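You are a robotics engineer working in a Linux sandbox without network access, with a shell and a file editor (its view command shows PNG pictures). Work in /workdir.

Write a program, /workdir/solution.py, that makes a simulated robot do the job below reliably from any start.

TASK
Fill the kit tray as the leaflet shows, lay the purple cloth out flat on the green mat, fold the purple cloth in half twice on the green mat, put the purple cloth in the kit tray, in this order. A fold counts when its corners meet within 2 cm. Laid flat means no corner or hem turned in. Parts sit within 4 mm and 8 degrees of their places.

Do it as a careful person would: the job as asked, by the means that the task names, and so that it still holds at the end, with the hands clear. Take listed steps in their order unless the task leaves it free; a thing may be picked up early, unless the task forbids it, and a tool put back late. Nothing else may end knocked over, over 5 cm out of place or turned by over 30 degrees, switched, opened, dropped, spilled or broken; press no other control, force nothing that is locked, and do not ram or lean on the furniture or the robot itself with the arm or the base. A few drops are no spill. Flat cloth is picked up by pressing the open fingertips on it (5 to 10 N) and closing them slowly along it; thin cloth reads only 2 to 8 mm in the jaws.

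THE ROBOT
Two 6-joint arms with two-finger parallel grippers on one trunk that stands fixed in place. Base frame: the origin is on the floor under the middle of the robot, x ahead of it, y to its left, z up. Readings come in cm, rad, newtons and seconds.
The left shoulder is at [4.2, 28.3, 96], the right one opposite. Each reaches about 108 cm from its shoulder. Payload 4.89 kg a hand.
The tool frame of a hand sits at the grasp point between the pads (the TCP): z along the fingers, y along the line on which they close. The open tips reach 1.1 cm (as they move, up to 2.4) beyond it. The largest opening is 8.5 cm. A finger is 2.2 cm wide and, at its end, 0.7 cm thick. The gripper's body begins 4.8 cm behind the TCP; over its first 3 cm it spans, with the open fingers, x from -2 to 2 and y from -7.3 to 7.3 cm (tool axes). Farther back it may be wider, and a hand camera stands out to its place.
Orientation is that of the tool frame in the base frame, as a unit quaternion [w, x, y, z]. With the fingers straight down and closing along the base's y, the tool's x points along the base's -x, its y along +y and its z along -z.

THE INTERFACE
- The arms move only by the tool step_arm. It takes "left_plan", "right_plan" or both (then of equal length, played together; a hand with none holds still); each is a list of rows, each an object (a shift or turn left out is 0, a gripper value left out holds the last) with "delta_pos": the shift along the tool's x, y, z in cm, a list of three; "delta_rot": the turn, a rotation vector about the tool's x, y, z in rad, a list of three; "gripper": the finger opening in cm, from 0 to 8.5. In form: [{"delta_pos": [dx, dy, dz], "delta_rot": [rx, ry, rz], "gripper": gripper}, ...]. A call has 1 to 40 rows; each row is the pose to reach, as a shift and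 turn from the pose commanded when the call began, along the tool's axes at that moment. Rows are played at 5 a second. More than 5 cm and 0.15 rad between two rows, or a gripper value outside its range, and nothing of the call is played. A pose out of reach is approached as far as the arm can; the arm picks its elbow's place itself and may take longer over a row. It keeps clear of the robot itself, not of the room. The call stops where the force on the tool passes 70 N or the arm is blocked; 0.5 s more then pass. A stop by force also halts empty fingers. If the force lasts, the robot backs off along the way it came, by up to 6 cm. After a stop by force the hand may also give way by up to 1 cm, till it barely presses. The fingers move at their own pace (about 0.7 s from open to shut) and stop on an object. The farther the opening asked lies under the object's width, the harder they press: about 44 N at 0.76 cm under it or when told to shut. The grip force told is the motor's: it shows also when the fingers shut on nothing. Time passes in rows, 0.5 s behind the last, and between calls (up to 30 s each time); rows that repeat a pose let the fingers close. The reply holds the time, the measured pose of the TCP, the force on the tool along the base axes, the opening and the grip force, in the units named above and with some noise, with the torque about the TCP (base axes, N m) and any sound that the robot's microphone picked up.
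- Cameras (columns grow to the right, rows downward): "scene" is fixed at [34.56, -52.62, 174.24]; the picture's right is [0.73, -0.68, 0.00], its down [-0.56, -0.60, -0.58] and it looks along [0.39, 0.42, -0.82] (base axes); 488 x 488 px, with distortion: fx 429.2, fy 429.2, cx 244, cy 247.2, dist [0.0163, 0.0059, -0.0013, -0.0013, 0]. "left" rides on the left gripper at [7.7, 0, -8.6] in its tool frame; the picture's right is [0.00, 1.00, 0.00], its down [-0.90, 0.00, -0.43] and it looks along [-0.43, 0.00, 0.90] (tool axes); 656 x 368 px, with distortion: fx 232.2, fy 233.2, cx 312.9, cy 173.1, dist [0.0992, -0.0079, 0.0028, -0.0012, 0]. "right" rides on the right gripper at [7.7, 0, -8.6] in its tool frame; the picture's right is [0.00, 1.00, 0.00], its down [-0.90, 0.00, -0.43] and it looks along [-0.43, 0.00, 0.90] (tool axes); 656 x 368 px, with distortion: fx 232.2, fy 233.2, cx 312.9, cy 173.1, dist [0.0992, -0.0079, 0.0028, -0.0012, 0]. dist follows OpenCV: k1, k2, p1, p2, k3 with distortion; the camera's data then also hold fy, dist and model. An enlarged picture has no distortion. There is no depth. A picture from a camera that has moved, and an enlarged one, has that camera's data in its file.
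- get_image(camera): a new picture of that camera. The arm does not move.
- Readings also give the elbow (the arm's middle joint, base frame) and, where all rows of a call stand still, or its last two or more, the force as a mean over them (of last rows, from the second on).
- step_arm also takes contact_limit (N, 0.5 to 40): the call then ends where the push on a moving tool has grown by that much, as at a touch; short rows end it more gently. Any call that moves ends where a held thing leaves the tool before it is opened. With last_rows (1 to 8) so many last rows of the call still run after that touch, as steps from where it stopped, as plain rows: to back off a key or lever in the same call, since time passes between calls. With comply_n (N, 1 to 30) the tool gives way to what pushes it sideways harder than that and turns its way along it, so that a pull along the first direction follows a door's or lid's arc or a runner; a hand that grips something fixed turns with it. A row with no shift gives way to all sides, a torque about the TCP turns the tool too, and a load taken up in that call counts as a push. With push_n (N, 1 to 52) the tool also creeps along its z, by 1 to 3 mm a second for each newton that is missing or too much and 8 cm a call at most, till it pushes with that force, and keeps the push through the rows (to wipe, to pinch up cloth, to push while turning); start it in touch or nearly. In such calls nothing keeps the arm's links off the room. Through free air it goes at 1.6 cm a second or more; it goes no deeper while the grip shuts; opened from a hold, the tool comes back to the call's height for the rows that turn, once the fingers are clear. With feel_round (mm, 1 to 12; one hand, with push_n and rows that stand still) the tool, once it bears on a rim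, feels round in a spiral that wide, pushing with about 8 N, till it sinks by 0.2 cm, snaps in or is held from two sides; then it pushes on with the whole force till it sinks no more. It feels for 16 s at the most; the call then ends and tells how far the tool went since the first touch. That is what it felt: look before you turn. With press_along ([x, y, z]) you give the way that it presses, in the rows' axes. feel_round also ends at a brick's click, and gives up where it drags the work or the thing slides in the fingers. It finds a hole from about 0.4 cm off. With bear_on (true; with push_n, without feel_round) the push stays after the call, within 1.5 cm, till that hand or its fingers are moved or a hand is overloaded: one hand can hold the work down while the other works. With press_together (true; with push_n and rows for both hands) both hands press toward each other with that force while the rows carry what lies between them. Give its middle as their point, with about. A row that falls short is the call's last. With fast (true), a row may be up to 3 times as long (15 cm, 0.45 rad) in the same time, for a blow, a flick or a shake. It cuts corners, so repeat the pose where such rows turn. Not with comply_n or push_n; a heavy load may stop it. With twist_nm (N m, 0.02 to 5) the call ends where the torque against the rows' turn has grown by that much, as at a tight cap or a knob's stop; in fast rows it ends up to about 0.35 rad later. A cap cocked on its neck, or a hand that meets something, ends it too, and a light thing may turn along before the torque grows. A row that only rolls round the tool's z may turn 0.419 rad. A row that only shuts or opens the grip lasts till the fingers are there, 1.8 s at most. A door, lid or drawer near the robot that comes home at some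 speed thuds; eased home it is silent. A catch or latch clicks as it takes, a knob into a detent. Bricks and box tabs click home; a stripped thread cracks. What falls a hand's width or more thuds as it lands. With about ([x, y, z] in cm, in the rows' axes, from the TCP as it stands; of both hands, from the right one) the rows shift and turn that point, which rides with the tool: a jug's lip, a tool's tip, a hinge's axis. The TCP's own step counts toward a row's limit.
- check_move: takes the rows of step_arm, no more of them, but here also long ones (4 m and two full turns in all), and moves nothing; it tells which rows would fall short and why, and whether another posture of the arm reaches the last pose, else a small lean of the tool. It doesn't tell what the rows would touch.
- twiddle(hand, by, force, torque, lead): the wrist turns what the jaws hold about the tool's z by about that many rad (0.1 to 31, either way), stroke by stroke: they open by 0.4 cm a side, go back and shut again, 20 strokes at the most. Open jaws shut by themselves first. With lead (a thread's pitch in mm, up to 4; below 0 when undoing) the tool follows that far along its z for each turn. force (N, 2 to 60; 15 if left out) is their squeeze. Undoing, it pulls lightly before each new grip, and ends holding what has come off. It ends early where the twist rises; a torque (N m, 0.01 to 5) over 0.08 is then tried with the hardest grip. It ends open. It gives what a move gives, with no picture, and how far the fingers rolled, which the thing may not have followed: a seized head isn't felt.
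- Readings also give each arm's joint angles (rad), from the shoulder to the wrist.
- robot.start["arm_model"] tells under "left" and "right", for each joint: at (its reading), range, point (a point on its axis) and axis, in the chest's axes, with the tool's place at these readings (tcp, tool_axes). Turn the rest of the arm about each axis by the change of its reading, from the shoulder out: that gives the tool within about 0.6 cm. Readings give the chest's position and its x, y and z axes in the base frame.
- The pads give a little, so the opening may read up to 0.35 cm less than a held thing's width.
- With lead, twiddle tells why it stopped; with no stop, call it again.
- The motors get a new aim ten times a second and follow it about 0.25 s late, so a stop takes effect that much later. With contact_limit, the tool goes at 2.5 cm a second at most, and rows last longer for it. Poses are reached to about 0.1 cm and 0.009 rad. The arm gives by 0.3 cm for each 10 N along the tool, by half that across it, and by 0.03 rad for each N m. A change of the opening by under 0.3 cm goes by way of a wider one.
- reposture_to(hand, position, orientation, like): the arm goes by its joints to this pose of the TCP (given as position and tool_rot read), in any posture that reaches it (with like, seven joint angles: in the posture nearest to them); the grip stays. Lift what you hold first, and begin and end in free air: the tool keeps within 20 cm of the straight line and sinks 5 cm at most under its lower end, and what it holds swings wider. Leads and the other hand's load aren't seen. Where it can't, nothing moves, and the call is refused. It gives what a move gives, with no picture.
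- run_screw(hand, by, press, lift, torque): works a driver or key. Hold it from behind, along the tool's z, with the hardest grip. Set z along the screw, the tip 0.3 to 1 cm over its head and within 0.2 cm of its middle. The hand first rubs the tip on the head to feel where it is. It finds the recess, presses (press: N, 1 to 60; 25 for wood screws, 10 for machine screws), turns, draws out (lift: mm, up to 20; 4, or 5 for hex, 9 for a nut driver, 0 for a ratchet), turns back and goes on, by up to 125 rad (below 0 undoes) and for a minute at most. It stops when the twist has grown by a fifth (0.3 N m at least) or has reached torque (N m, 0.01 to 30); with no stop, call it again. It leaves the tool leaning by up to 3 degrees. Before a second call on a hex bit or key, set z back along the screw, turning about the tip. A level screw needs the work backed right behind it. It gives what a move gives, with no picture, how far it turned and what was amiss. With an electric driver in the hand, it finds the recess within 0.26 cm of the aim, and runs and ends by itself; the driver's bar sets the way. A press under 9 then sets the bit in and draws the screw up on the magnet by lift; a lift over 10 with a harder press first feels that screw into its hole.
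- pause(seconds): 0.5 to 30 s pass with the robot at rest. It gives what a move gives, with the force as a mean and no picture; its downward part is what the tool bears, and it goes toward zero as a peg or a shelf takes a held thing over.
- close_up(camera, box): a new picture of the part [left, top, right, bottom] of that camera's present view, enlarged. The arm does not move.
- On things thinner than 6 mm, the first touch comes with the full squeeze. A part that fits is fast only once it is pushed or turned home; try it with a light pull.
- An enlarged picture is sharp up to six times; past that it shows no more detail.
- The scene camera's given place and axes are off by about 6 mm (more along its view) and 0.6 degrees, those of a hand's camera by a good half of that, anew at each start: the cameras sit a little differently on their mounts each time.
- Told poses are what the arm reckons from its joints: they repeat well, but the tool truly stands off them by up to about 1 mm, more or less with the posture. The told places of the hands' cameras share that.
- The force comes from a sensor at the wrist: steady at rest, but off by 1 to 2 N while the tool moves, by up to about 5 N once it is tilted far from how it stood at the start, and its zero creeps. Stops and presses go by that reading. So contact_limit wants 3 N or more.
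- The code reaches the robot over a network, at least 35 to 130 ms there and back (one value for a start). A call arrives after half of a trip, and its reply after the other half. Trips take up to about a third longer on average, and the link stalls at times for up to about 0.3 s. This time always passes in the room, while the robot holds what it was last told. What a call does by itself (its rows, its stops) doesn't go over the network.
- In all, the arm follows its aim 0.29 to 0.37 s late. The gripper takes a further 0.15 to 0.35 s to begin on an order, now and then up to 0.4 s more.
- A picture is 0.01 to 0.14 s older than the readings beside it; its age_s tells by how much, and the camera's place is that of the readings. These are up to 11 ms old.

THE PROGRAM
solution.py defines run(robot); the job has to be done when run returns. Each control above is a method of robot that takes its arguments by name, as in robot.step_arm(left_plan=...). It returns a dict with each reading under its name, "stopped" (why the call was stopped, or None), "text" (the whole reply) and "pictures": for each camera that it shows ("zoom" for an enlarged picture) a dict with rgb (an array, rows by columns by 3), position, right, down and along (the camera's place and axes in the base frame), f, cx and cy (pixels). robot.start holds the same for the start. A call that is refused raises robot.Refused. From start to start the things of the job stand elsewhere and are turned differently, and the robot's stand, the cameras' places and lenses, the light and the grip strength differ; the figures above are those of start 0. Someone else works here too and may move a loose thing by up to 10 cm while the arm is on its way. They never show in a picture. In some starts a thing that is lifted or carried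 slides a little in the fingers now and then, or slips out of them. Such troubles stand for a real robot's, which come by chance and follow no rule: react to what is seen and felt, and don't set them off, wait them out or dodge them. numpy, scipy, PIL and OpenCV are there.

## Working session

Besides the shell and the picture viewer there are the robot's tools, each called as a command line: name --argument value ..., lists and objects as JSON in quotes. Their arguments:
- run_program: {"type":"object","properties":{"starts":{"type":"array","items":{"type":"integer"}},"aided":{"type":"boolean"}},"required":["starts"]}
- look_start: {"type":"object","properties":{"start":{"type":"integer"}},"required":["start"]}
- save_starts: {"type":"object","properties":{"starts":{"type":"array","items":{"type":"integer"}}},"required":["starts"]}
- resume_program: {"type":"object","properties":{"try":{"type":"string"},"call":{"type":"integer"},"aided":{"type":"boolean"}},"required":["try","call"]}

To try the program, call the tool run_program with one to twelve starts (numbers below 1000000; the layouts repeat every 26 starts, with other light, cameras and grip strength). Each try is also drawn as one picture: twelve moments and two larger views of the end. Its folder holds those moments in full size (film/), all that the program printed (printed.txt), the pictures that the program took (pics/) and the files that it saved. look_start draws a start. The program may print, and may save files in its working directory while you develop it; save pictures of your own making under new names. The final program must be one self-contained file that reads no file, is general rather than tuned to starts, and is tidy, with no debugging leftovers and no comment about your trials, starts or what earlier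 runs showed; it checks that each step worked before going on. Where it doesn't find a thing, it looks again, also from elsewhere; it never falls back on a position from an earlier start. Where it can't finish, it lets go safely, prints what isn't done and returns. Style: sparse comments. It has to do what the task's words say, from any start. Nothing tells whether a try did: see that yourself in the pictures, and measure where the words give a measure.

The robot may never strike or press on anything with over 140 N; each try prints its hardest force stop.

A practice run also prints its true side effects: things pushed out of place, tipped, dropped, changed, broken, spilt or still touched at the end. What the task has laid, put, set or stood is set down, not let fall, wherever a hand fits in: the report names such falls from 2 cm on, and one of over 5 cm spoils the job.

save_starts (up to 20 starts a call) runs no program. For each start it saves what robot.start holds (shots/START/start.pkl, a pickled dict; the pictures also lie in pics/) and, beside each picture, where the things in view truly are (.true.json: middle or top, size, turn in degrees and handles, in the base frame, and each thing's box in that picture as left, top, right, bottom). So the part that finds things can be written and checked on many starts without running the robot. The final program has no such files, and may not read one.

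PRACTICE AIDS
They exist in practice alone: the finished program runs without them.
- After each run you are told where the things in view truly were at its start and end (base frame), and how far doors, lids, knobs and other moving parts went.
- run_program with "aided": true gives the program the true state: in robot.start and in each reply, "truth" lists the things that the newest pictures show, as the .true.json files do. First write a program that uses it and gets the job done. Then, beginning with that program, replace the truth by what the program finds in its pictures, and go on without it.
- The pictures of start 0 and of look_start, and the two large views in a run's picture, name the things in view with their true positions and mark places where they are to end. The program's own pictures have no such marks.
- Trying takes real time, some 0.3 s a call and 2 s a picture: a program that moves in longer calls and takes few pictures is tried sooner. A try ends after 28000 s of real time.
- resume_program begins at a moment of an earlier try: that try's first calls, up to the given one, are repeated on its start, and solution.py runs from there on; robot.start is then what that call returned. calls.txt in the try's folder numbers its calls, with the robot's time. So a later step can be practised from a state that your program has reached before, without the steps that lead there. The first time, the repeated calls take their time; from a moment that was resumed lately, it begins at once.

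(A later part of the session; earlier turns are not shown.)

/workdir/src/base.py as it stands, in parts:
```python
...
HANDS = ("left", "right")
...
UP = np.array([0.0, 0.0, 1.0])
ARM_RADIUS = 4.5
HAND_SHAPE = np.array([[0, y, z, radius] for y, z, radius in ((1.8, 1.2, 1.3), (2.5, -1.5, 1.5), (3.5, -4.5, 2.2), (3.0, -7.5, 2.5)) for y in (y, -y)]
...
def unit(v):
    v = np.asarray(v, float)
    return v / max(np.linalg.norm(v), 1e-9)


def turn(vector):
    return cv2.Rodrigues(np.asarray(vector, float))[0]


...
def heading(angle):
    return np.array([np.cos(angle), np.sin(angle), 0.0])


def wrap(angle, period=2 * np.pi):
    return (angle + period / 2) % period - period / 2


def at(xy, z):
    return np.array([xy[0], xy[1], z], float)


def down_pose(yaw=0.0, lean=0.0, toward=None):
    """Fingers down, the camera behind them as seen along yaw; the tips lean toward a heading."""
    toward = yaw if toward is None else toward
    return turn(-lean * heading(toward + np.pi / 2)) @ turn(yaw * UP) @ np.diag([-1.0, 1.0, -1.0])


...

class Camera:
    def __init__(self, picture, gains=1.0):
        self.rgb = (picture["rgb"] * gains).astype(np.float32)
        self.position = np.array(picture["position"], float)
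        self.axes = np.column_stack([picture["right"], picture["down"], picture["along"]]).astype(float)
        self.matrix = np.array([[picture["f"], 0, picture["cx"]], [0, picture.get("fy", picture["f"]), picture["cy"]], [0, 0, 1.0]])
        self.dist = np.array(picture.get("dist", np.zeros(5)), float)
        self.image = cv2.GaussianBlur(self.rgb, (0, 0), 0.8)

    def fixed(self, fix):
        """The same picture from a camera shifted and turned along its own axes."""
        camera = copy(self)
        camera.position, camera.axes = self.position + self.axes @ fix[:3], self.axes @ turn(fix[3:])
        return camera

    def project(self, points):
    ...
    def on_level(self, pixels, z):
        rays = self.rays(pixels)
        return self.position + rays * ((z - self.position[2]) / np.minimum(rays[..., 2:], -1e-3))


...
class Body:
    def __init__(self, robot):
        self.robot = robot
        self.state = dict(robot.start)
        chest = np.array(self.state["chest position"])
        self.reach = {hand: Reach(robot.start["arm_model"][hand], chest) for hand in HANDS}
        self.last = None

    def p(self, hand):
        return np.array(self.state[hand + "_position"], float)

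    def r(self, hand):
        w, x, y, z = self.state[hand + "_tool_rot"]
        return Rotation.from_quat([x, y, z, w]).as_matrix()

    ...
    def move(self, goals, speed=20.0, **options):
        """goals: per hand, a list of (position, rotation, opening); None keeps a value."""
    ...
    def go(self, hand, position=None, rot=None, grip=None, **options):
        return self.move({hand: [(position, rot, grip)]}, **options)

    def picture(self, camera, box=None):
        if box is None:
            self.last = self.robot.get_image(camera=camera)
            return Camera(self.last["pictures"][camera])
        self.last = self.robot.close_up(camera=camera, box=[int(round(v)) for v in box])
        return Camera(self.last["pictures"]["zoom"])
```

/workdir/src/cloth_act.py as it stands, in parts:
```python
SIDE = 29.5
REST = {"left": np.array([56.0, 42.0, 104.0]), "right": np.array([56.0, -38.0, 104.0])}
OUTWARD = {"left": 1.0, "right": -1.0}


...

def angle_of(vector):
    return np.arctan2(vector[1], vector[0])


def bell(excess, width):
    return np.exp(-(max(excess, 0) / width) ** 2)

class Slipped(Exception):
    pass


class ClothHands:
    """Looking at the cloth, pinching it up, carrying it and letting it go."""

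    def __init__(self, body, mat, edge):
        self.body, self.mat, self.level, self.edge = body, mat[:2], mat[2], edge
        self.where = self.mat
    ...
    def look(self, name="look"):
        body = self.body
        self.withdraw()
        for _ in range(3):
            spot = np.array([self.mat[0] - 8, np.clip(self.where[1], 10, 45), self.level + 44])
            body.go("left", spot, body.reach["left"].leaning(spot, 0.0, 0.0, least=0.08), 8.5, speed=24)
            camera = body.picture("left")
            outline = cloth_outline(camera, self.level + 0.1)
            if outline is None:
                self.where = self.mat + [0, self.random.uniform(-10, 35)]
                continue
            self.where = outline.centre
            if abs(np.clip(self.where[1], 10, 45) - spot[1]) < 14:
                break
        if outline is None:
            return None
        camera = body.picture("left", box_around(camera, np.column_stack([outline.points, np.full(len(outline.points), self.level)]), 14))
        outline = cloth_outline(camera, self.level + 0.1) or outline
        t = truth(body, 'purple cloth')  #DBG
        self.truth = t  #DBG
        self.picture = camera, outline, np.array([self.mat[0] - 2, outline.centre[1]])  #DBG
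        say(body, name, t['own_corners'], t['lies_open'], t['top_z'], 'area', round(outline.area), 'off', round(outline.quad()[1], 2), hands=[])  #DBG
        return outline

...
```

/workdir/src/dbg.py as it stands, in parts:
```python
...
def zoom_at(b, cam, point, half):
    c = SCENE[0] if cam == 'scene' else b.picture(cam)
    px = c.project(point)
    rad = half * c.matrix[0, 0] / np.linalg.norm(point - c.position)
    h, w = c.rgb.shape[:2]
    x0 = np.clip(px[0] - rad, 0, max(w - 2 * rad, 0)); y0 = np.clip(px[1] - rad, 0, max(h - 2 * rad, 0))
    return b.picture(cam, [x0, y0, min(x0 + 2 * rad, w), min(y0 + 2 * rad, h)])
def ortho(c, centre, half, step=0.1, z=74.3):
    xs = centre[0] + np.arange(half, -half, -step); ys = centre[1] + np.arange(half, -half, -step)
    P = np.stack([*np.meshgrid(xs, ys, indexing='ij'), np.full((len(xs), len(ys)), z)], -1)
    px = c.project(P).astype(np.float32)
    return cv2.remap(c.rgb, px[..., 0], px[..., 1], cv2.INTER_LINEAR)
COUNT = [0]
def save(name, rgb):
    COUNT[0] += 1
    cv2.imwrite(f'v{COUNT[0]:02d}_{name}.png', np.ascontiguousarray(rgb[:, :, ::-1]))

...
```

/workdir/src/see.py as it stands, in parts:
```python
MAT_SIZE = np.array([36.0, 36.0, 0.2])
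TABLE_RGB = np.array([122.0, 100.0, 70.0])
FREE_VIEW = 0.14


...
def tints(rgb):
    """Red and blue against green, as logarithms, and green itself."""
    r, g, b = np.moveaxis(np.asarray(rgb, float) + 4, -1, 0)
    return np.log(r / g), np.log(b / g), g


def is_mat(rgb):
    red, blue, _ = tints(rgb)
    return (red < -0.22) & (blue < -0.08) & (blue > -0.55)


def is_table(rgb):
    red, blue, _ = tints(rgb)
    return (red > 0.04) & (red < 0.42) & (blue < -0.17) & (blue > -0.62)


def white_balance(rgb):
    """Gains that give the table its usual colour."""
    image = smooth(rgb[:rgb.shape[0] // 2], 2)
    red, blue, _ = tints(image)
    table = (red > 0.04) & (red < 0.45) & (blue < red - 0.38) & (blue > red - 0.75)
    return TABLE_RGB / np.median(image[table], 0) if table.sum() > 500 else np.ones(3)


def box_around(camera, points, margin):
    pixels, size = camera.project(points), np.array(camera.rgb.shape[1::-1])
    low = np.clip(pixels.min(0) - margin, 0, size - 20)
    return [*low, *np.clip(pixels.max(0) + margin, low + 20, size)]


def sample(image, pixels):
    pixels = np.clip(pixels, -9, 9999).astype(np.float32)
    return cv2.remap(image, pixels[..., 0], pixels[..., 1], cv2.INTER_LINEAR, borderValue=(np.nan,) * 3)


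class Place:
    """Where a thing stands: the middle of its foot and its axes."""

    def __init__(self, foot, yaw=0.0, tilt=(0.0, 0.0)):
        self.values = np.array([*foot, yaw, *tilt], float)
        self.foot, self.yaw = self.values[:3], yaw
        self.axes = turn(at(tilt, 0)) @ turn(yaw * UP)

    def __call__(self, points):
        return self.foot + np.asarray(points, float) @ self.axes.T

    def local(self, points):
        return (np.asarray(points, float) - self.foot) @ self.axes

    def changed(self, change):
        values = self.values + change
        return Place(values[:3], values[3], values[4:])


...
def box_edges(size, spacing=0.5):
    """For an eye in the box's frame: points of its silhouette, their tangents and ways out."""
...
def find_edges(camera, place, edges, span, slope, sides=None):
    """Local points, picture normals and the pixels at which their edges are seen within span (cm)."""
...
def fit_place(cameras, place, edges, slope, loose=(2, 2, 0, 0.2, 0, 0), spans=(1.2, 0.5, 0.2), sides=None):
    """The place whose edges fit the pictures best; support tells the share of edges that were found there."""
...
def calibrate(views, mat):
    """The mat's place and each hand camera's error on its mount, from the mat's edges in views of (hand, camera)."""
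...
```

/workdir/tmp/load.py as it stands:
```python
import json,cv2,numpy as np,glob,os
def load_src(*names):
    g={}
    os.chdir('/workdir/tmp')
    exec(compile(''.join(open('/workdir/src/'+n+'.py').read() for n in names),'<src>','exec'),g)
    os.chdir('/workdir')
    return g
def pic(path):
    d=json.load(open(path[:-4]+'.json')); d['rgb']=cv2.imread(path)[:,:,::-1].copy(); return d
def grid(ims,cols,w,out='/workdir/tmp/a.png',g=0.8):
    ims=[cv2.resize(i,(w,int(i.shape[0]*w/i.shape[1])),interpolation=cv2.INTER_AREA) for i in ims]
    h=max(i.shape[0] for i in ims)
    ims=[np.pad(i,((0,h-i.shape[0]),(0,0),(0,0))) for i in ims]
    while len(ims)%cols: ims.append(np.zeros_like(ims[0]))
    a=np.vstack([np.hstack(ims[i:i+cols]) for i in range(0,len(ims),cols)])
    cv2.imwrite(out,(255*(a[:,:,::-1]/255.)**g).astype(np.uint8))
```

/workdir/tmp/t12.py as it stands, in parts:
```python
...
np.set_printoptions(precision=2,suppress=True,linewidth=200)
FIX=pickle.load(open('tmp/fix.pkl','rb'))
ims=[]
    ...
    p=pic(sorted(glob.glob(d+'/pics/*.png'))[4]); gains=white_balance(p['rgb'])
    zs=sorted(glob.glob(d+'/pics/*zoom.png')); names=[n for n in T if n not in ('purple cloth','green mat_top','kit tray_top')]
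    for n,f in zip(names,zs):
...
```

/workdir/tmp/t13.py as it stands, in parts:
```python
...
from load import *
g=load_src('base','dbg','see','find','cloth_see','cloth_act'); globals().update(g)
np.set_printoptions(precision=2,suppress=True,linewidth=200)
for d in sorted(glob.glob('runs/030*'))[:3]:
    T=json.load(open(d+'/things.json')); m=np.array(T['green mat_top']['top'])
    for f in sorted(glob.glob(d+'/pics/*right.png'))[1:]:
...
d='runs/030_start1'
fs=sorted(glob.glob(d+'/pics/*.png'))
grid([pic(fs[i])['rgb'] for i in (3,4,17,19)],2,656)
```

View /workdir/tmp/a.png

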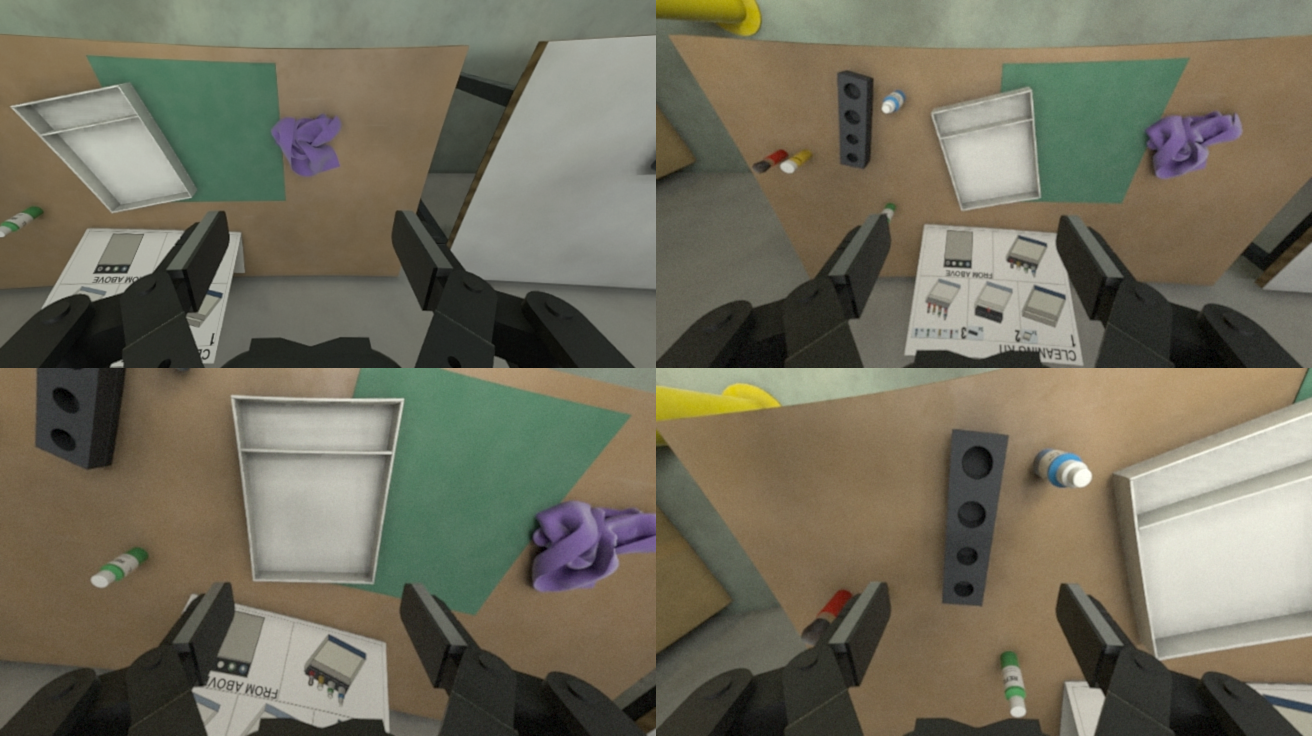

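```bash
cd /workdir/src; python3 - <<'E'
import re
s=open('base.py').read()
s=s.replace('''        self.last = None

    def p(self''','''        self.last = None
        self.gains, self.fixes, self.mounts = {hand: np.ones(3) for hand in HANDS}, {hand: np.zeros(6) for hand in HANDS}, {}

    def p(self''')
i=s.index('    def picture(self, camera, box=None):')
s=s[:i]+'''    def picture(self, hand):
        self.last = self.robot.get_image(camera=hand)
        camera = Camera(self.last["pictures"][hand], self.gains[hand])
        self.mounts[hand] = camera, self.p(hand), self.r(hand)
        return camera.fixed(self.fixes[hand])

    def close_up(self, hand, points, margin=10):
        """An enlarged picture of the part of the view that holds the points."""
        camera, position, rot = self.mounts[hand]
        pixels = camera.project(position + (np.asarray(points) - self.p(hand)) @ self.r(hand) @ rot.T)
        size = np.array(camera.rgb.shape[1::-1])
        low = np.clip(pixels.min(0) - margin, 0, size - 40)
        box = [*low, *np.clip(pixels.max(0) + margin, low + 40, size)]
        self.last = self.robot.close_up(camera=hand, box=[int(v) for v in box])
        return Camera(self.last["pictures"]["zoom"], self.gains[hand]).fixed(self.fixes[hand])
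'''
s=s.replace('''class Camera:''','''class Slipped(Exception):
    """What a hand carried has left it, or the hand was stopped on its way."""


class Stuck(Exception):
    """A step of the job cannot be done."""


class Camera:''')
s=s.replace('''ARM_RADIUS = 4.5''','''REST = {"left": np.array([56.0, 42.0, 104.0]), "right": np.array([56.0, -38.0, 104.0])}
OUTWARD = {"left": 1.0, "right": -1.0}
ARM_RADIUS = 4.5''')
s=s.replace('''def wrap(''','''def angle_of(vector):
    return np.arctan2(vector[1], vector[0])


def wrap(''')
open('base.py','w').write(s)

s=open('cloth_act.py').read()
s=s.replace('''REST = {"left": np.array([56.0, 42.0, 104.0]), "right": np.array([56.0, -38.0, 104.0])}
OUTWARD = {"left": 1.0, "right": -1.0}
''','')
s=s.replace('''def angle_of(vector):
    return np.arctan2(vector[1], vector[0])


''','').replace('''class Slipped(Exception):
    pass


''','')
s=s.replace('''body.picture("left", box_around(camera, np.column_stack([outline.points, np.full(len(outline.points), self.level)]), 14))''','''body.close_up("left", np.column_stack([outline.points, np.full(len(outline.points), self.level)]), 14)''')
open('cloth_act.py','w').write(s)

s=open('see.py').read()
i=s.index('def box_around'); j=s.index('def sample')
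s=s[:i]+s[j:]
s=s.replace('FREE_VIEW = 0.14\n','')
s=s.replace('''    def __call__(self, points):''','''    @staticmethod
    def of(foot, axes):
        tilt = unit(np.cross(UP, axes[:, 2])) * np.arccos(min(axes[2, 2], 1.0))
        return Place(foot, angle_of(turn(-tilt) @ axes[:, 0]), tilt[:2])

    def __call__(self, points):''')
s+='''

class Map:
    """A level grid over the table, and pictures as seen on it from above."""

    def __init__(self, low, high, step=0.5):
        self.step = step
        self.points = np.stack(np.meshgrid(*[np.arange(first, last, step) for first, last in zip(low, high)], indexing="ij"), -1)

    def seen(self, camera, z):
        return colours_at(camera, np.concatenate([self.points, np.full(self.points.shape[:2] + (1,), z)], -1))

    def rectangle(self, camera, size, level, evidence):
        """The likeliest place of a box, from evidence between -1 and 1 for each colour, with a score up to 1."""
        image, free = self.seen(camera, level + 0.65 * size[2])
        votes, half = (free * evidence(image)).astype(np.float32), np.ceil(np.linalg.norm(size[:2]) / 2 + 3)
        span = np.arange(-half, half + 0.01, self.step)
        grid, best = np.stack(np.meshgrid(span, span, indexing="ij"), -1), None
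        for yaw in np.arange(0, np.pi, 0.06):
            beyond = (np.abs(grid @ turn(yaw * UP)[:2, :2]) - size[:2] / 2).max(-1)
            inner, ring = beyond < 0, (beyond > 0.5) & (beyond < 2.5)
            scores = cv2.filter2D(votes, -1, (0.6 * inner / inner.sum() - 0.4 * ring / ring.sum()).astype(np.float32), borderType=cv2.BORDER_CONSTANT)
            cell = np.unravel_index(scores.argmax(), scores.shape)
            if best is None or scores[cell] > best.score:
                best = Place(at(self.points[cell], level), yaw)
                best.score = scores[cell]
        return best


def guess_mat(camera):
    """The mat's rough place; its known size tells how far below the camera it lies."""
    mask = cv2.morphologyEx(is_mat(camera.image).astype(np.uint8), cv2.MORPH_OPEN, np.ones((3, 3), np.uint8))
    contours = cv2.findContours(mask, cv2.RETR_EXTERNAL, cv2.CHAIN_APPROX_NONE)[0]
    if mask.sum() < 2000:
        return None
    corners = camera.on_level(max(contours, key=cv2.contourArea)[:, 0], camera.position[2] - 50)
    middle, sides, _ = cv2.minAreaRect(corners[:, :2].astype(np.float32))
    middle = camera.position + (at(middle, camera.position[2] - 50) - camera.position) * MAT_SIZE[0] / max(sides)
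    mat = Map(middle[:2] - 32, middle[:2] + 32).rectangle(camera, MAT_SIZE, middle[2], lambda rgb: 1.0 * is_mat(rgb) - is_table(rgb))
    return Place(mat.foot, wrap(mat.yaw, np.pi / 2)) if mat.score > 0.5 else None


def table_edge(camera, mat):
    """How far ahead the table begins."""
    strip = Map(mat.foot[:2] - [45, 15], mat.foot[:2] + [-MAT_SIZE[0] / 2, 15], 0.25)
    image, free = strip.seen(camera, mat.foot[2])
    floor = (free & ~is_table(image) & ~is_mat(image)).mean(1) > 0.6
    floor = np.convolve(floor, np.ones(8), "full")[:len(floor)] == 8
    return strip.points[np.flatnonzero(floor)[-1] + 1, 0, 0] if floor[:-1].any() and not floor[-1] else mat.foot[0] - MAT_SIZE[0] / 2


def survey(body):
    """Find the mat and the table's edge, and learn each hand camera's colour cast and its error on its mount."""
    mat = None
    for x, y in ((66, 22), (72, 8), (66, 36)):
        body.move({hand: [((x, y - 50 * (hand == "right"), 120), down_pose(0, 0.1), 8.5)] for hand in HANDS}, speed=24)
        views = []
        for hand in HANDS:
            camera = body.picture(hand)
            gains = white_balance(camera.rgb)
            body.gains[hand], camera.image = body.gains[hand] * gains, (camera.image * gains).astype(np.float32)
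            views.append((hand, camera))
        mat = guess_mat(views[0][1]) or guess_mat(views[1][1])
        if mat is not None:
            break
    if mat is None:
        raise Stuck("the green mat was not found")
    body.go("right", REST["right"], down_pose(), speed=24)
    for hand in HANDS:
        for x, y, z, yaw, lean in ((-12, 2, 36, 0, 0.1), (-8, 0, 24, 1.4, 0), (-8, 0, 24, -1.4, 0), (-4, 0, 20, 0, 0.55), (-16, 0, 18, -0.4, -0.3), (-6, 0, 26, -2.3, 0.2)):
            body.go(hand, mat.foot + [x, OUTWARD[hand] * y, z], down_pose(OUTWARD[hand] * yaw, lean), speed=24)
            views.append((hand, body.picture(hand)))
        body.go(hand, REST[hand], down_pose(), speed=24)
    mat, body.fixes = calibrate(views, mat)
    if mat.count < 300 or mat.error > 1.0:
        raise Stuck("the mat's edges were not made out")
    return mat, table_edge(views[0][1].fixed(body.fixes["left"]), mat)
'''
s=s.replace('''class Place:''','''def colours_at(camera, points):
    """The colours at points, and whether each is in view past the open fingers."""
    colours, local = sample(camera.image, camera.project(points)), (points - camera.position) @ camera.axes
    across, down = np.abs(local[..., 0]) / np.maximum(local[..., 2], 1e-3), local[..., 1] / np.maximum(local[..., 2], 1e-3)
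    free = (down < 0.14) | ((across < 0.3) & (down < 0.6)) | (across > 0.3 + 1.75 * down)
    return np.nan_to_num(colours), free & np.isfinite(colours).all(-1) & (across < 1.5)


class Place:''')
open('see.py','w').write(s)

s=open('dbg.py').read()
s=s.replace('''    return b.picture(cam, [x0, y0, min(x0 + 2 * rad, w), min(y0 + 2 * rad, h)])''','''    b.last = b.robot.close_up(camera=cam, box=[int(v) for v in (x0, y0, min(x0 + 2 * rad, w), min(y0 + 2 * rad, h))])
    return Camera(b.last['pictures']['zoom'])''')
s=s.replace("np.ascontiguousarray(rgb[:, :, ::-1])","np.ascontiguousarray(np.clip(rgb[:, :, ::-1], 0, 255).astype(np.uint8))")
s=s.replace("    return cv2.remap(c.rgb, px[..., 0], px[..., 1], cv2.INTER_LINEAR)","    return np.clip(cv2.remap(c.rgb, px[..., 0], px[..., 1], cv2.INTER_LINEAR), 0, 255).astype(np.uint8)")
s+='''

NAMES = {'tray': 'kit tray', 'block': 'foam block', 'blue': 'blue spray bottle', 'green': 'green refill bottle', 'yellow': 'yellow swab tube', 'red': 'red lens brush'}
def versus(b, name, place):
    t = [x for x in (b.last or {}).get('truth', []) if x['name'] == NAMES[name] and 'centre' in x]
    s = f"{name} at {np.round(place.foot, 2).tolist()} yaw {np.degrees(place.yaw):.1f} tilt {np.round(np.degrees(place.values[4:]), 1).tolist()}" + ''.join(f" {k} {getattr(place, k):.2f}" for k in ('score', 'support') if hasattr(place, k))
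    if t:
        t = t[0]
        s += f" | err {np.round(place([0, 0, t['size'][2] / 2]) - t['centre'], 2).tolist()} true tilt {t['tilt']}" + (f" yaw err {np.degrees(wrap(place.yaw - np.radians(t['yaw']))):.1f}" if name in ('tray', 'block') else '')
    return s
'''
open('dbg.py','w').write(s)
E
cat > find.py <<'E'


TRAY_SIZE, BLOCK_SIZE = np.array([21.6, 28.0, 3.4]), np.array([20.7, 5.4, 4.2])
SLOT, DIVIDER, COMPARTMENT, FLOOR, HOLE_DEPTH = 10.88, 7.86, -3.02, 0.3, 3.0
PARTS = {
    "blue": SimpleNamespace(radius=1.5, body=6.0, band=2.0, top=(0.7, 9.7), hole=-7.6, tint=lambda red, blue: np.minimum((blue - red - 0.1) / 0.3, 10 * blue + 0.5)),
    "green": SimpleNamespace(radius=1.5, body=6.0, band=2.0, top=(1.05, 8.3), hole=-2.2, tint=lambda red, blue: np.minimum(-5 * red - 0.25, -7 * blue - 2.8)),
    "yellow": SimpleNamespace(radius=1.2, body=5.8, band=5.2, top=(1.3, 7.2), hole=3.0, tint=lambda red, blue: np.minimum(-5 * blue - 3.5, 3.5 - 10 * np.abs(red - 0.25))),
    "red": SimpleNamespace(radius=1.2, body=4.5, band=4.0, top=(1.2, 7.9), hole=7.82, tint=lambda red, blue: 5 * red - 2.75),
}
SIZES = {"tray": TRAY_SIZE, "block": BLOCK_SIZE, **{name: np.array([2 * part.radius, 2 * part.radius, part.top[1]]) for name, part in PARTS.items()}}


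def arc(radius, z, middle, half, x=0.0):
    angles = middle + np.linspace(-half, half, int(12 * half) + 2)
    cos, sin = np.cos(angles), np.sin(angles)
    return np.column_stack([x + radius * cos, radius * sin, z + 0 * cos, -sin, cos, 0 * cos])


def part_edges(name, hidden=(0, 0)):
    """The foot's near arc, the flanks and the lid's far arc, but for the heights that something hides."""
    part = PARTS[name]

    def edges(eye):
        toward, half = angle_of(eye), np.arccos(min(part.radius / np.linalg.norm(eye[:2]), 0.95))
        lines = [arc(part.radius, 0.03, toward, 0.9 * half)]
        for side in (1, -1):
            lines.append([[*(part.radius * heading(toward + side * half))[:2], z, 0, 0, side] for z in np.arange(0.3, part.body - 0.2, 0.25)])
        if name != "red":
            lines.append(arc(part.top[0] - 0.02, part.top[1] - 0.02, toward + np.pi, 1.5))
        lines = np.vstack(lines)
        return lines[(lines[:, 2] <= hidden[0]) | (lines[:, 2] >= hidden[1])]
    return edges


def block_edges(holes=PARTS, outer=True):
    def edges(eye):
        rings = [arc(PARTS[name].radius + 0.07, BLOCK_SIZE[2], 0, 3.05, PARTS[name].hole) for name in holes]
        return np.vstack(rings + [box_edges(BLOCK_SIZE)(eye)] * outer)
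    return edges


def divider_line(eye):
    return np.array([[x, DIVIDER + 0.12 * side, TRAY_SIZE[2], -side, 0, 0] for x in np.arange(-9, 9, 0.5) for side in (1, -1)])


def any_step(slope):
    return np.linalg.norm(slope, axis=-1)


def brighter_out(slope):
    return 2 * slope[..., 0]


def less_blue_out(slope):
    return -slope[..., 2]


def is_dark(rgb):
    red, blue, green = tints(rgb)
    return (np.abs(red) < 0.22) & (blue > -0.21) & (blue < 0.25) & (green < 0.72 * TABLE_RGB[1])


def is_white(rgb):
    red, blue, green = tints(rgb)
    return (np.abs(red) < 0.14) & (blue > -0.24) & (blue < 0.15) & (green > 0.66 * TABLE_RGB[1])


def colour_of(name, rgb):
    return np.clip(PARTS[name].tint(*tints(rgb)[:2]), 0, 1)


def spot_part(area, camera, name, level):
    """The likeliest place of an upright part: its colour where it belongs, none beside it, and its lid on top."""
    part, radius = PARTS[name], PARTS[name].radius
    image, free = area.seen(camera, level + 1.0)
    near = cv2.dilate((free & (colour_of(name, image) > 0.5)).astype(np.uint8), np.ones((int(6 / area.step),) * 2, np.uint8)) > 0
    if not near.any():
        return None
    own = [(radius, 0, z) for z in np.linspace(0.6, part.band, 4)]
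    own += [(1.28, 0, 6.4), (0, 1.28, 6.4), (0, -1.28, 6.4)] if part.band < 3 else [(0.8 * radius, side * 0.6 * radius, part.band / 2) for side in (1, -1)]
    marks = np.array(own + [(radius + 0.7, 0, 0), (0, radius + 0.8, 1.5), (0, -radius - 0.8, 1.5), (0, 0, part.top[1])])
    cells = area.points[near][:30000]
    ways = (camera.position[:2] - cells) / np.linalg.norm(camera.position[:2] - cells, axis=1, keepdims=True)
    flat = cells[:, None] + marks[:, :1] * ways[:, None] + marks[:, 1:2] * (ways[:, ::-1] * [-1, 1])[:, None]
    colours, free = colours_at(camera, np.concatenate([flat, np.broadcast_to(level + marks[:, 2:], flat.shape[:2] + (1,))], -1))
    colour, lid = free * colour_of(name, colours), colours[:, -1]
    scores = np.zeros(near.shape, np.float32)
    scores.flat[np.flatnonzero(near)[:30000]] = 0.75 * (colour[:, :-4].mean(1) - colour[:, -4:].mean(1)) + 0.25 * (free[:, -1] & (is_dark(lid) | (is_white(lid) & (name != "red"))))
    cell = np.unravel_index(cv2.GaussianBlur(scores, (0, 0), 0.25 / area.step).argmax(), scores.shape)
    place = Place(at(area.points[cell], level))
    place.score = scores[cell]
    return place


def spot(camera, name, level, low, high):
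    """The rough place of a thing within a part of the table, or None."""
    if name == "tray":
        place = Map(low, high).rectangle(camera, TRAY_SIZE, level, lambda rgb: np.where(is_table(rgb) | is_mat(rgb), -1.0, 0.6 + 0.4 * is_white(rgb)))
    elif name == "block":
        place = Map(low, high).rectangle(camera, BLOCK_SIZE, level, lambda rgb: 2.0 * is_dark(rgb) - 1)
    else:
        place = spot_part(Map(low, high, 0.25), camera, name, level)
    return place if place is not None and place.score > 0.6 else None


def facing(camera, place, marks, slope, span):
    """The place or its half turn, whichever has its marks where the picture shows edges."""
    return max((place, Place(place.foot, wrap(place.yaw + np.pi))), key=lambda turned: find_edges(camera, turned, marks, span, slope).strength.sum())


def fit_tray(cameras, place, spans=(1.5, 0.6, 0.2)):
    return fit_place(cameras, place, box_edges(TRAY_SIZE), less_blue_out, (2, 2, 0.05, 0.2, 0, 0), spans, lambda inner, outer: ~is_dark(outer))


def fit_block(cameras, place, holes=PARTS, loose=(1, 1, 0.03, 0.1, 0, 0), spans=(0.4, 0.15), outer=True):
    return fit_place(cameras, place, block_edges(holes, outer), brighter_out, loose, spans)


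def fit_part(cameras, place, name, hidden=(0, 0), loose=(2, 2, 0, 0, 0, 0), spans=(0.7, 0.3, 0.12)):
    return fit_place(cameras, place, part_edges(name, hidden), any_step, loose, spans)


def measure(camera, name, rough):
    """The exact place of a thing on the table, from its rough one."""
    if name == "tray":
        return fit_tray([camera], facing(camera, fit_tray([camera], rough), divider_line, less_blue_out, 0.25), (0.2,))
    if name == "block":
        place = fit_place([camera], rough, box_edges(BLOCK_SIZE), brighter_out, spans=(1.5, 0.6, 0.2))
        return fit_block([camera], facing(camera, place, block_edges(outer=False), brighter_out, 0.12))
    return fit_part([camera], rough, name)
E
cat > ../tmp/t11.py <<'E'
import sys,pickle,time; sys.path.insert(0,'/workdir/tmp')
from load import *
g=load_src('base','dbg','see','find','cloth_see','cloth_act'); globals().update(g)
np.set_printoptions(precision=2,suppress=True,linewidth=170)
FIX=pickle.load(open('tmp/fix.pkl','rb'))
for d in sorted(glob.glob('runs/030*')):
    T=json.load(open(d+'/things.json')); m=np.array(T['green mat_top']['top'])
    fs=sorted(glob.glob(d+'/pics/*.png'))
    p=pic(fs[3]); c=Camera(p,white_balance(p['rgb'])); q=guess_mat(c); print(d,'mat',q.foot-m,q.yaw,table_edge(c.fixed(FIX[d]['left']),Place(m-[0,0,.2]))-m[0])
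    p=pic(fs[4]); gains=white_balance(p['rgb'])
    c=Camera(p,gains).fixed(FIX[d]['right']); q=guess_mat(c); print('  right',q and q.foot-m); lo,hi=[m[0]-20.5,m[1]-85],[m[0]+35,m[1]+20]
    zs=sorted(glob.glob(d+'/pics/*zoom.png')); names=[n for n in T if n not in ('purple cloth','green mat_top','kit tray_top')]
    for n,f in zip(names,zs):
        k={v:k for k,v in NAMES.items()}[n]
        z=Camera(pic(f),gains).fixed(FIX[d]['right']); t=T[n]; tc=np.array(t['centre'])[:2]; ty=np.radians(t['yaw']); t0=time.time()
        h=Camera(pic(fs[fs.index(f)-1]),gains).fixed(FIX[d]['right'])
        a=spot(c,k,74,lo,hi); a2=spot(h,k,74,lo,hi); b=a2 and measure(z,k,a2)
        print('  ',k,a and (round(a.score,2),a.foot[:2]-tc),a2 and (round(a2.score,2),a2.foot[:2]-tc),b and (b.foot[:2]-tc,round(b.support,2),np.degrees(wrap(b.yaw-ty)).round(1)),round(time.time()-t0,1))
E
cd ..; python3 tmp/t11.py | sed 's/np.float[0-9]*//g; s/array//g'
```

```text
runs/030_start1 mat [-0.3  -0.77 -0.42] 0.0 -20.5
  right [-0.26  0.36 -0.71]
   tray ((0.9), ([ 0. , -0.1])) ((0.91), ([ 0.5, -0.1])) (([0.03, 0.02]), (0.99), (0.1)) 0.2
   block ((0.97), ([ 0.6, -0.3])) ((0.99), ([ 0.6, -0.3])) (([0.03, 0.03]), (0.92), (0.3)) 0.2
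   blue ((0.84), ([-0.15, -0.1 ])) ((0.99), ([ 0.1, -0.1])) (([-0.01, -0.01]), (0.89), (-166.0)) 0.1
   green None ((0.96), ([0. , 0.1])) (([-0.01,  0.08]), (0.94), (144.0)) 0.0
   yellow ((1.0), ([0.25, 0.05])) ((0.88), ([0.25, 0.05])) (([0.1 , 0.06]), (0.96), (-148.0)) 0.0
   red ((0.91), ([-0.1,  0.3])) ((1.0), ([0.15, 0.05])) (([0.13, 0.06]), (1.0), (-101.0)) 0.0
runs/030_start14 mat [-0.05 -0.57 -0.8 ] 0.0 -20.5
  right [ 0.22  0.13 -0.42]
   tray ((0.93), ([0.4, 0. ])) ((0.88), ([0.4, 0. ])) (([ 0.03, -0.02]), (0.99), (0.2)) 0.2
   block ((0.83), ([-0.5, -0.4])) ((0.95), ([ 0.5, -0.4])) (([ 0.9 , -0.14]), (0.37), (0.4)) 0.2
   blue ((0.98), ([ 0.05, -0.3 ])) ((0.91), ([ 0.05, -0.05])) (([ 0.1 , -0.12]), (0.85), (-91.0)) 0.0
   green ((0.9), ([ 0.15, -0.2 ])) ((0.96), ([0.15, 0.05])) (([ 0.19, -0.06]), (0.95), (-39.0)) 0.0
   yellow ((1.0), ([ 0.15, -0.15])) ((1.0), ([ 0.15, -0.15])) (([ 0.1 , -0.07]), (0.95), (42.0)) 0.0
   red None ((1.0), ([ 0.05, -0.25])) (([ 0.12, -0.06]), (0.96), (-98.0)) 0.0
runs/030_start22 mat [-0.38 -0.62 -0.41] 0.0 -20.5
  right [-0.41  0.29 -0.51]
   tray ((0.93), ([0.4, 0.5])) ((0.88), ([0.4, 0. ])) (([-0.1 ,  0.05]), (0.91), (0.2)) 0.2
   block ((0.89), ([ 0. , -0.1])) ((0.96), ([ 0.5, -0.1])) (([-0.08,  0.05]), (0.98), (0.2)) 0.2
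   blue None ((0.69), ([ 4.35, 24.3 ])) (([ 4.35, 24.3 ]), (0.0), (-30.0)) 0.0
   green ((0.95), ([ 0. , -0.2])) ((0.97), ([0.  , 0.05])) (([0.  , 0.01]), (0.9), (20.0)) 0.1
   yellow ((0.88), ([ 0.05, -0.2 ])) ((1.0), ([0.05, 0.05])) (([-0.03,  0.08]), (0.93), (18.0)) 0.1
   red ((0.75), ([ 0.05, -0.3 ])) ((1.0), ([ 0.3 , -0.05])) (([0.02, 0.02]), (1.0), (-110.0)) 0.0
runs/030_start3 mat [-0.66 -0.96 -0.16] 0.0 -20.5
  right [ 0.3   0.34 -0.51]
   tray ((0.92), ([0.7, 0.4])) ((0.9), ([0.7, 0.4])) (([0.11, 0.04]), (0.97), (-0.5)) 0.2
   block ((0.98), ([ 0.6, -0.4])) ((0.97), ([0.6, 0.1])) (([ 0.08, -0.03]), (0.93), (-0.1)) 0.2
   blue ((0.88), ([ 0.35, -0.15])) ((0.95), ([ 0.35, -0.15])) (([ 0.28, -0.08]), (0.86), (-119.0)) 0.0
   green None ((0.86), ([0.05, 0.1 ])) (([0.19, 0.02]), (0.9), (152.0)) 0.0
   yellow ((0.91), ([ 0.2, -0.1])) ((0.99), ([ 0.2, -0.1])) (([ 0.16, -0.01]), (0.94), (24.0)) 0.0
   red None ((1.0), ([0.3 , 0.05])) (([ 0.2 , -0.06]), (0.98), (0.0)) 0.0
runs/030_start9 mat [-0.38 -0.72 -0.07] 0.0 -20.75
  right [-0.24  0.08 -0.18]
   tray ((0.88), ([0.5, 0. ])) ((0.88), ([0.5, 0. ])) (([0.05, 0.03]), (0.99), (0.3)) 0.2
   block None ((0.86), ([ 1.4, -0.2])) (([-0.01,  0.11]), (0.87), (-0.1)) 0.2
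   blue ((0.95), ([0.1, 0. ])) ((0.99), ([0.1, 0. ])) (([0.02, 0.08]), (0.88), (39.0)) 0.0
   green ((0.84), ([ 0.05, -0.05])) ((0.98), ([0.05, 0.2 ])) (([0.09, 0.09]), (0.93), (16.0)) 0.0
   yellow ((0.96), ([ 0.05, -0.1 ])) ((0.88), ([ 0.3, -0.1])) (([0.1 , 0.07]), (0.94), (-122.0)) 0.0
   red ((1.0), ([ 0. , -0.1])) ((1.0), ([ 0.25, -0.1 ])) (([ 0.04, -0.  ]), (0.98), (-105.0)) 0.0
```

```bash
cd /workdir; python3 - <<'E'
import sys,pickle,time; sys.path.insert(0,'/workdir/tmp')
from load import *
g=load_src('base','dbg','see','find','cloth_see','cloth_act'); globals().update(g)
d='runs/030_start22'
fs=sorted(glob.glob(d+'/pics/*.png'))
gains=white_balance(pic(fs[4])['rgb'])
T=json.load(open(d+'/things.json'))
c=Camera(pic(fs[21]),gains)
p=np.array(T['blue spray bottle']['centre']); p[2]=74
im=np.clip(c.rgb,0,255).astype(np.uint8)
for q in (p,p+[4.35,24.3,0]): cv2.circle(im,tuple(c.project(q).astype(int)),3,(255,0,0))
m=(colour_of('blue',c.image)*255).astype(np.uint8)
c2=Camera(pic(fs[4]),gains)
grid([im,np.dstack([m]*3),np.clip(c2.rgb,0,255).astype(np.uint8),np.dstack([(colour_of('blue',c2.image)*255).astype(np.uint8)]*3)],2,656)
E
```

```text
(no output)
```

View /workdir/tmp/a.png

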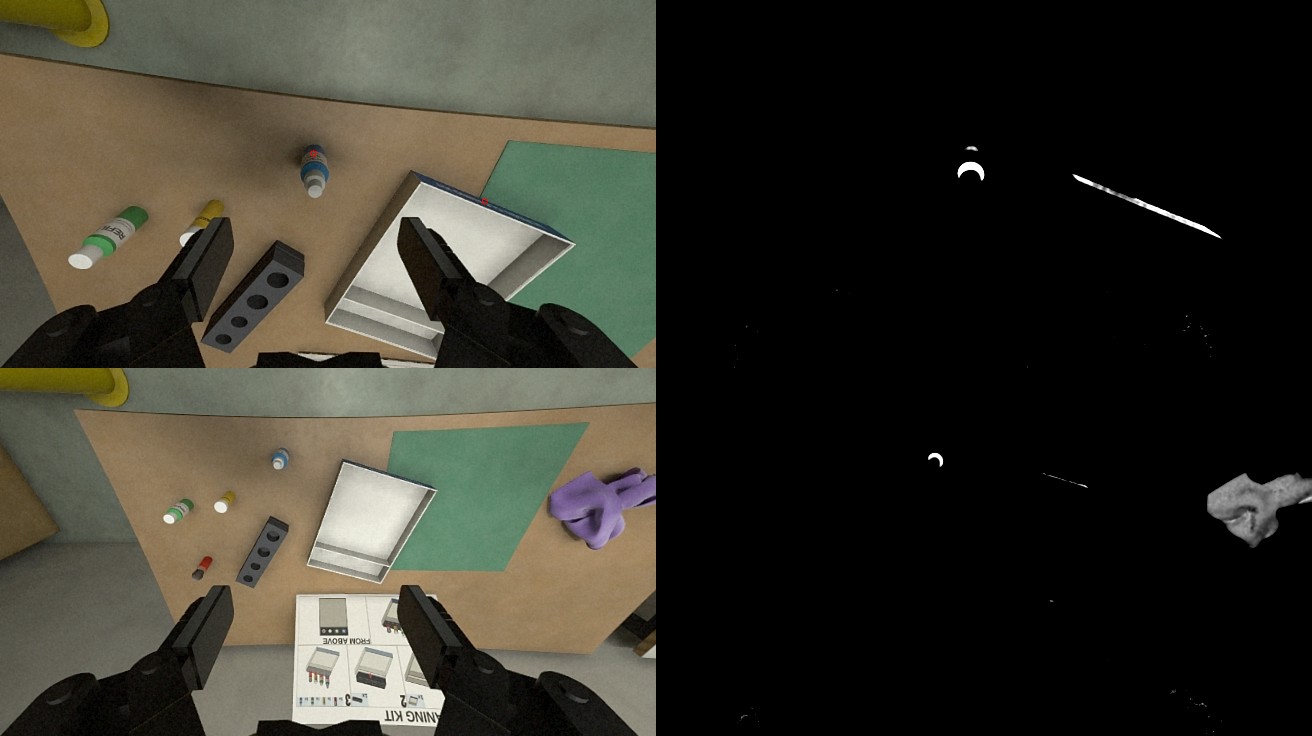

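```bash
cd /workdir/src; python3 - <<'E'
s=open('find.py').read()
s=s.replace("np.minimum((blue - red - 0.1) / 0.3, 10 * blue + 0.5)","np.minimum(np.minimum(5 * (blue - red) - 0.4, 10 * blue + 0.6), -12 * red)")
s=s.replace("def spot_part(area, camera, name, level):","def spot_part(area, camera, name, level, tray):")
s=s.replace("""    if not near.any():
""","""    if tray is not None:
        near &= (np.abs((area.points - tray.foot[:2]) @ tray.axes[:2, :2]) > TRAY_SIZE[:2] / 2 + 0.8).any(-1)
    if not near.any():
""")
s=s.replace("np.linspace(0.6, part.band, 4)","np.linspace(0.7, part.band, 3)").replace("[(1.28, 0, 6.4), (0, 1.28, 6.4), (0, -1.28, 6.4)]","[(*(1.28 * heading(angle))[:2], 6.4) for angle in (-1.3, -0.4, 0.4, 1.3)]")
s=s.replace("def spot(camera, name, level, low, high):","def spot(camera, name, level, low, high, tray=None):").replace("camera, name, level)\n    return place if","camera, name, level, tray)\n    return place if")
s=s.replace("""        return fit_block([camera], facing(camera, place, block_edges(outer=False), brighter_out, 0.12))
""","""        return max((fit_block([camera], Place(place([shift, 0, 0]), wrap(place.yaw + half))) for shift in (-0.8, 0, 0.8) for half in (0, np.pi)), key=lambda fitted: fitted.support)
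""")
s=s.replace("""def facing(camera, place, marks, slope, span):
    \"\"\"The place or its half turn, whichever has its marks where the picture shows edges.\"\"\"
    return max((place, Place(place.foot, wrap(place.yaw + np.pi))), key=lambda turned: find_edges(camera, turned, marks, span, slope).strength.sum())


""","")
s=s.replace("""        return fit_tray([camera], facing(camera, fit_tray([camera], rough), divider_line, less_blue_out, 0.25), (0.2,))
""","""        place = fit_tray([camera], rough)
        turns = place, fit_tray([camera], Place(place.foot, wrap(place.yaw + np.pi)), (0.2,))
        return max(turns, key=lambda turned: find_edges(camera, turned, divider_line, 0.25, less_blue_out).strength.sum())
""")
open('find.py','w').write(s)
E
cd ..; sed -i 's/a=spot(c,k,74,lo,hi); a2=spot(h,k,74,lo,hi)/tr=Place([*T["kit tray"]["centre"][:2],74],np.radians(T["kit tray"]["yaw"])); a=spot(c,k,74,lo,hi,tr); a2=spot(h,k,74,lo,hi,tr)/' tmp/t11.py; python3 tmp/t11.py | sed 's/np.float[0-9]*//g; s/array//g' | grep -E "blue|block|green"
```

```text
   block ((0.97), ([ 0.6, -0.3])) ((0.99), ([ 0.6, -0.3])) (([0.03, 0.03]), (0.92), (0.3)) 0.3
   blue ((1.0), ([ 0.1, -0.1])) ((1.0), ([ 0.1, -0.1])) (([-0.01, -0.01]), (0.89), (-166.0)) 0.1
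   green None ((0.98), ([0. , 0.1])) (([-0.01,  0.08]), (0.94), (144.0)) 0.0
   block ((0.83), ([-0.5, -0.4])) ((0.95), ([ 0.5, -0.4])) (([ 0.03, -0.09]), (0.96), (0.4)) 0.3
   blue ((1.0), ([ 0.05, -0.3 ])) ((0.97), ([ 0.05, -0.05])) (([ 0.1 , -0.12]), (0.85), (-91.0)) 0.0
   green ((0.97), ([ 0.15, -0.2 ])) ((1.0), ([ 0.15, -0.2 ])) (([ 0.19, -0.06]), (0.95), (-39.0)) 0.0
   block ((0.89), ([ 0. , -0.1])) ((0.96), ([ 0.5, -0.1])) (([-0.08,  0.05]), (0.98), (0.2)) 0.2
   blue ((0.68), ([-0.15,  0.05])) ((0.89), ([0.1 , 0.05])) (([-0.04,  0.07]), (0.91), (-30.0)) 0.0
   green ((1.0), ([ 0. , -0.2])) ((0.98), ([0.  , 0.05])) (([0.  , 0.01]), (0.9), (20.0)) 0.0
   block ((0.98), ([ 0.6, -0.4])) ((0.97), ([0.6, 0.1])) (([ 0.08, -0.03]), (0.93), (-0.1)) 0.3
   blue ((1.0), ([ 0.35, -0.15])) ((0.98), ([ 0.35, -0.15])) (([ 0.28, -0.08]), (0.86), (-119.0)) 0.0
   green None ((0.9), ([0.05, 0.1 ])) (([0.19, 0.02]), (0.9), (152.0)) 0.0
   block None ((0.86), ([ 1.4, -0.2])) (([-0.01,  0.11]), (0.87), (-0.1)) 0.3
   blue ((1.0), ([0.1, 0. ])) ((1.0), ([0.1, 0. ])) (([0.02, 0.08]), (0.88), (39.0)) 0.0
   green ((0.92), ([ 0.05, -0.05])) ((0.96), ([ 0.05, -0.05])) (([0.09, 0.09]), (0.91), (16.0)) 0.0
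```

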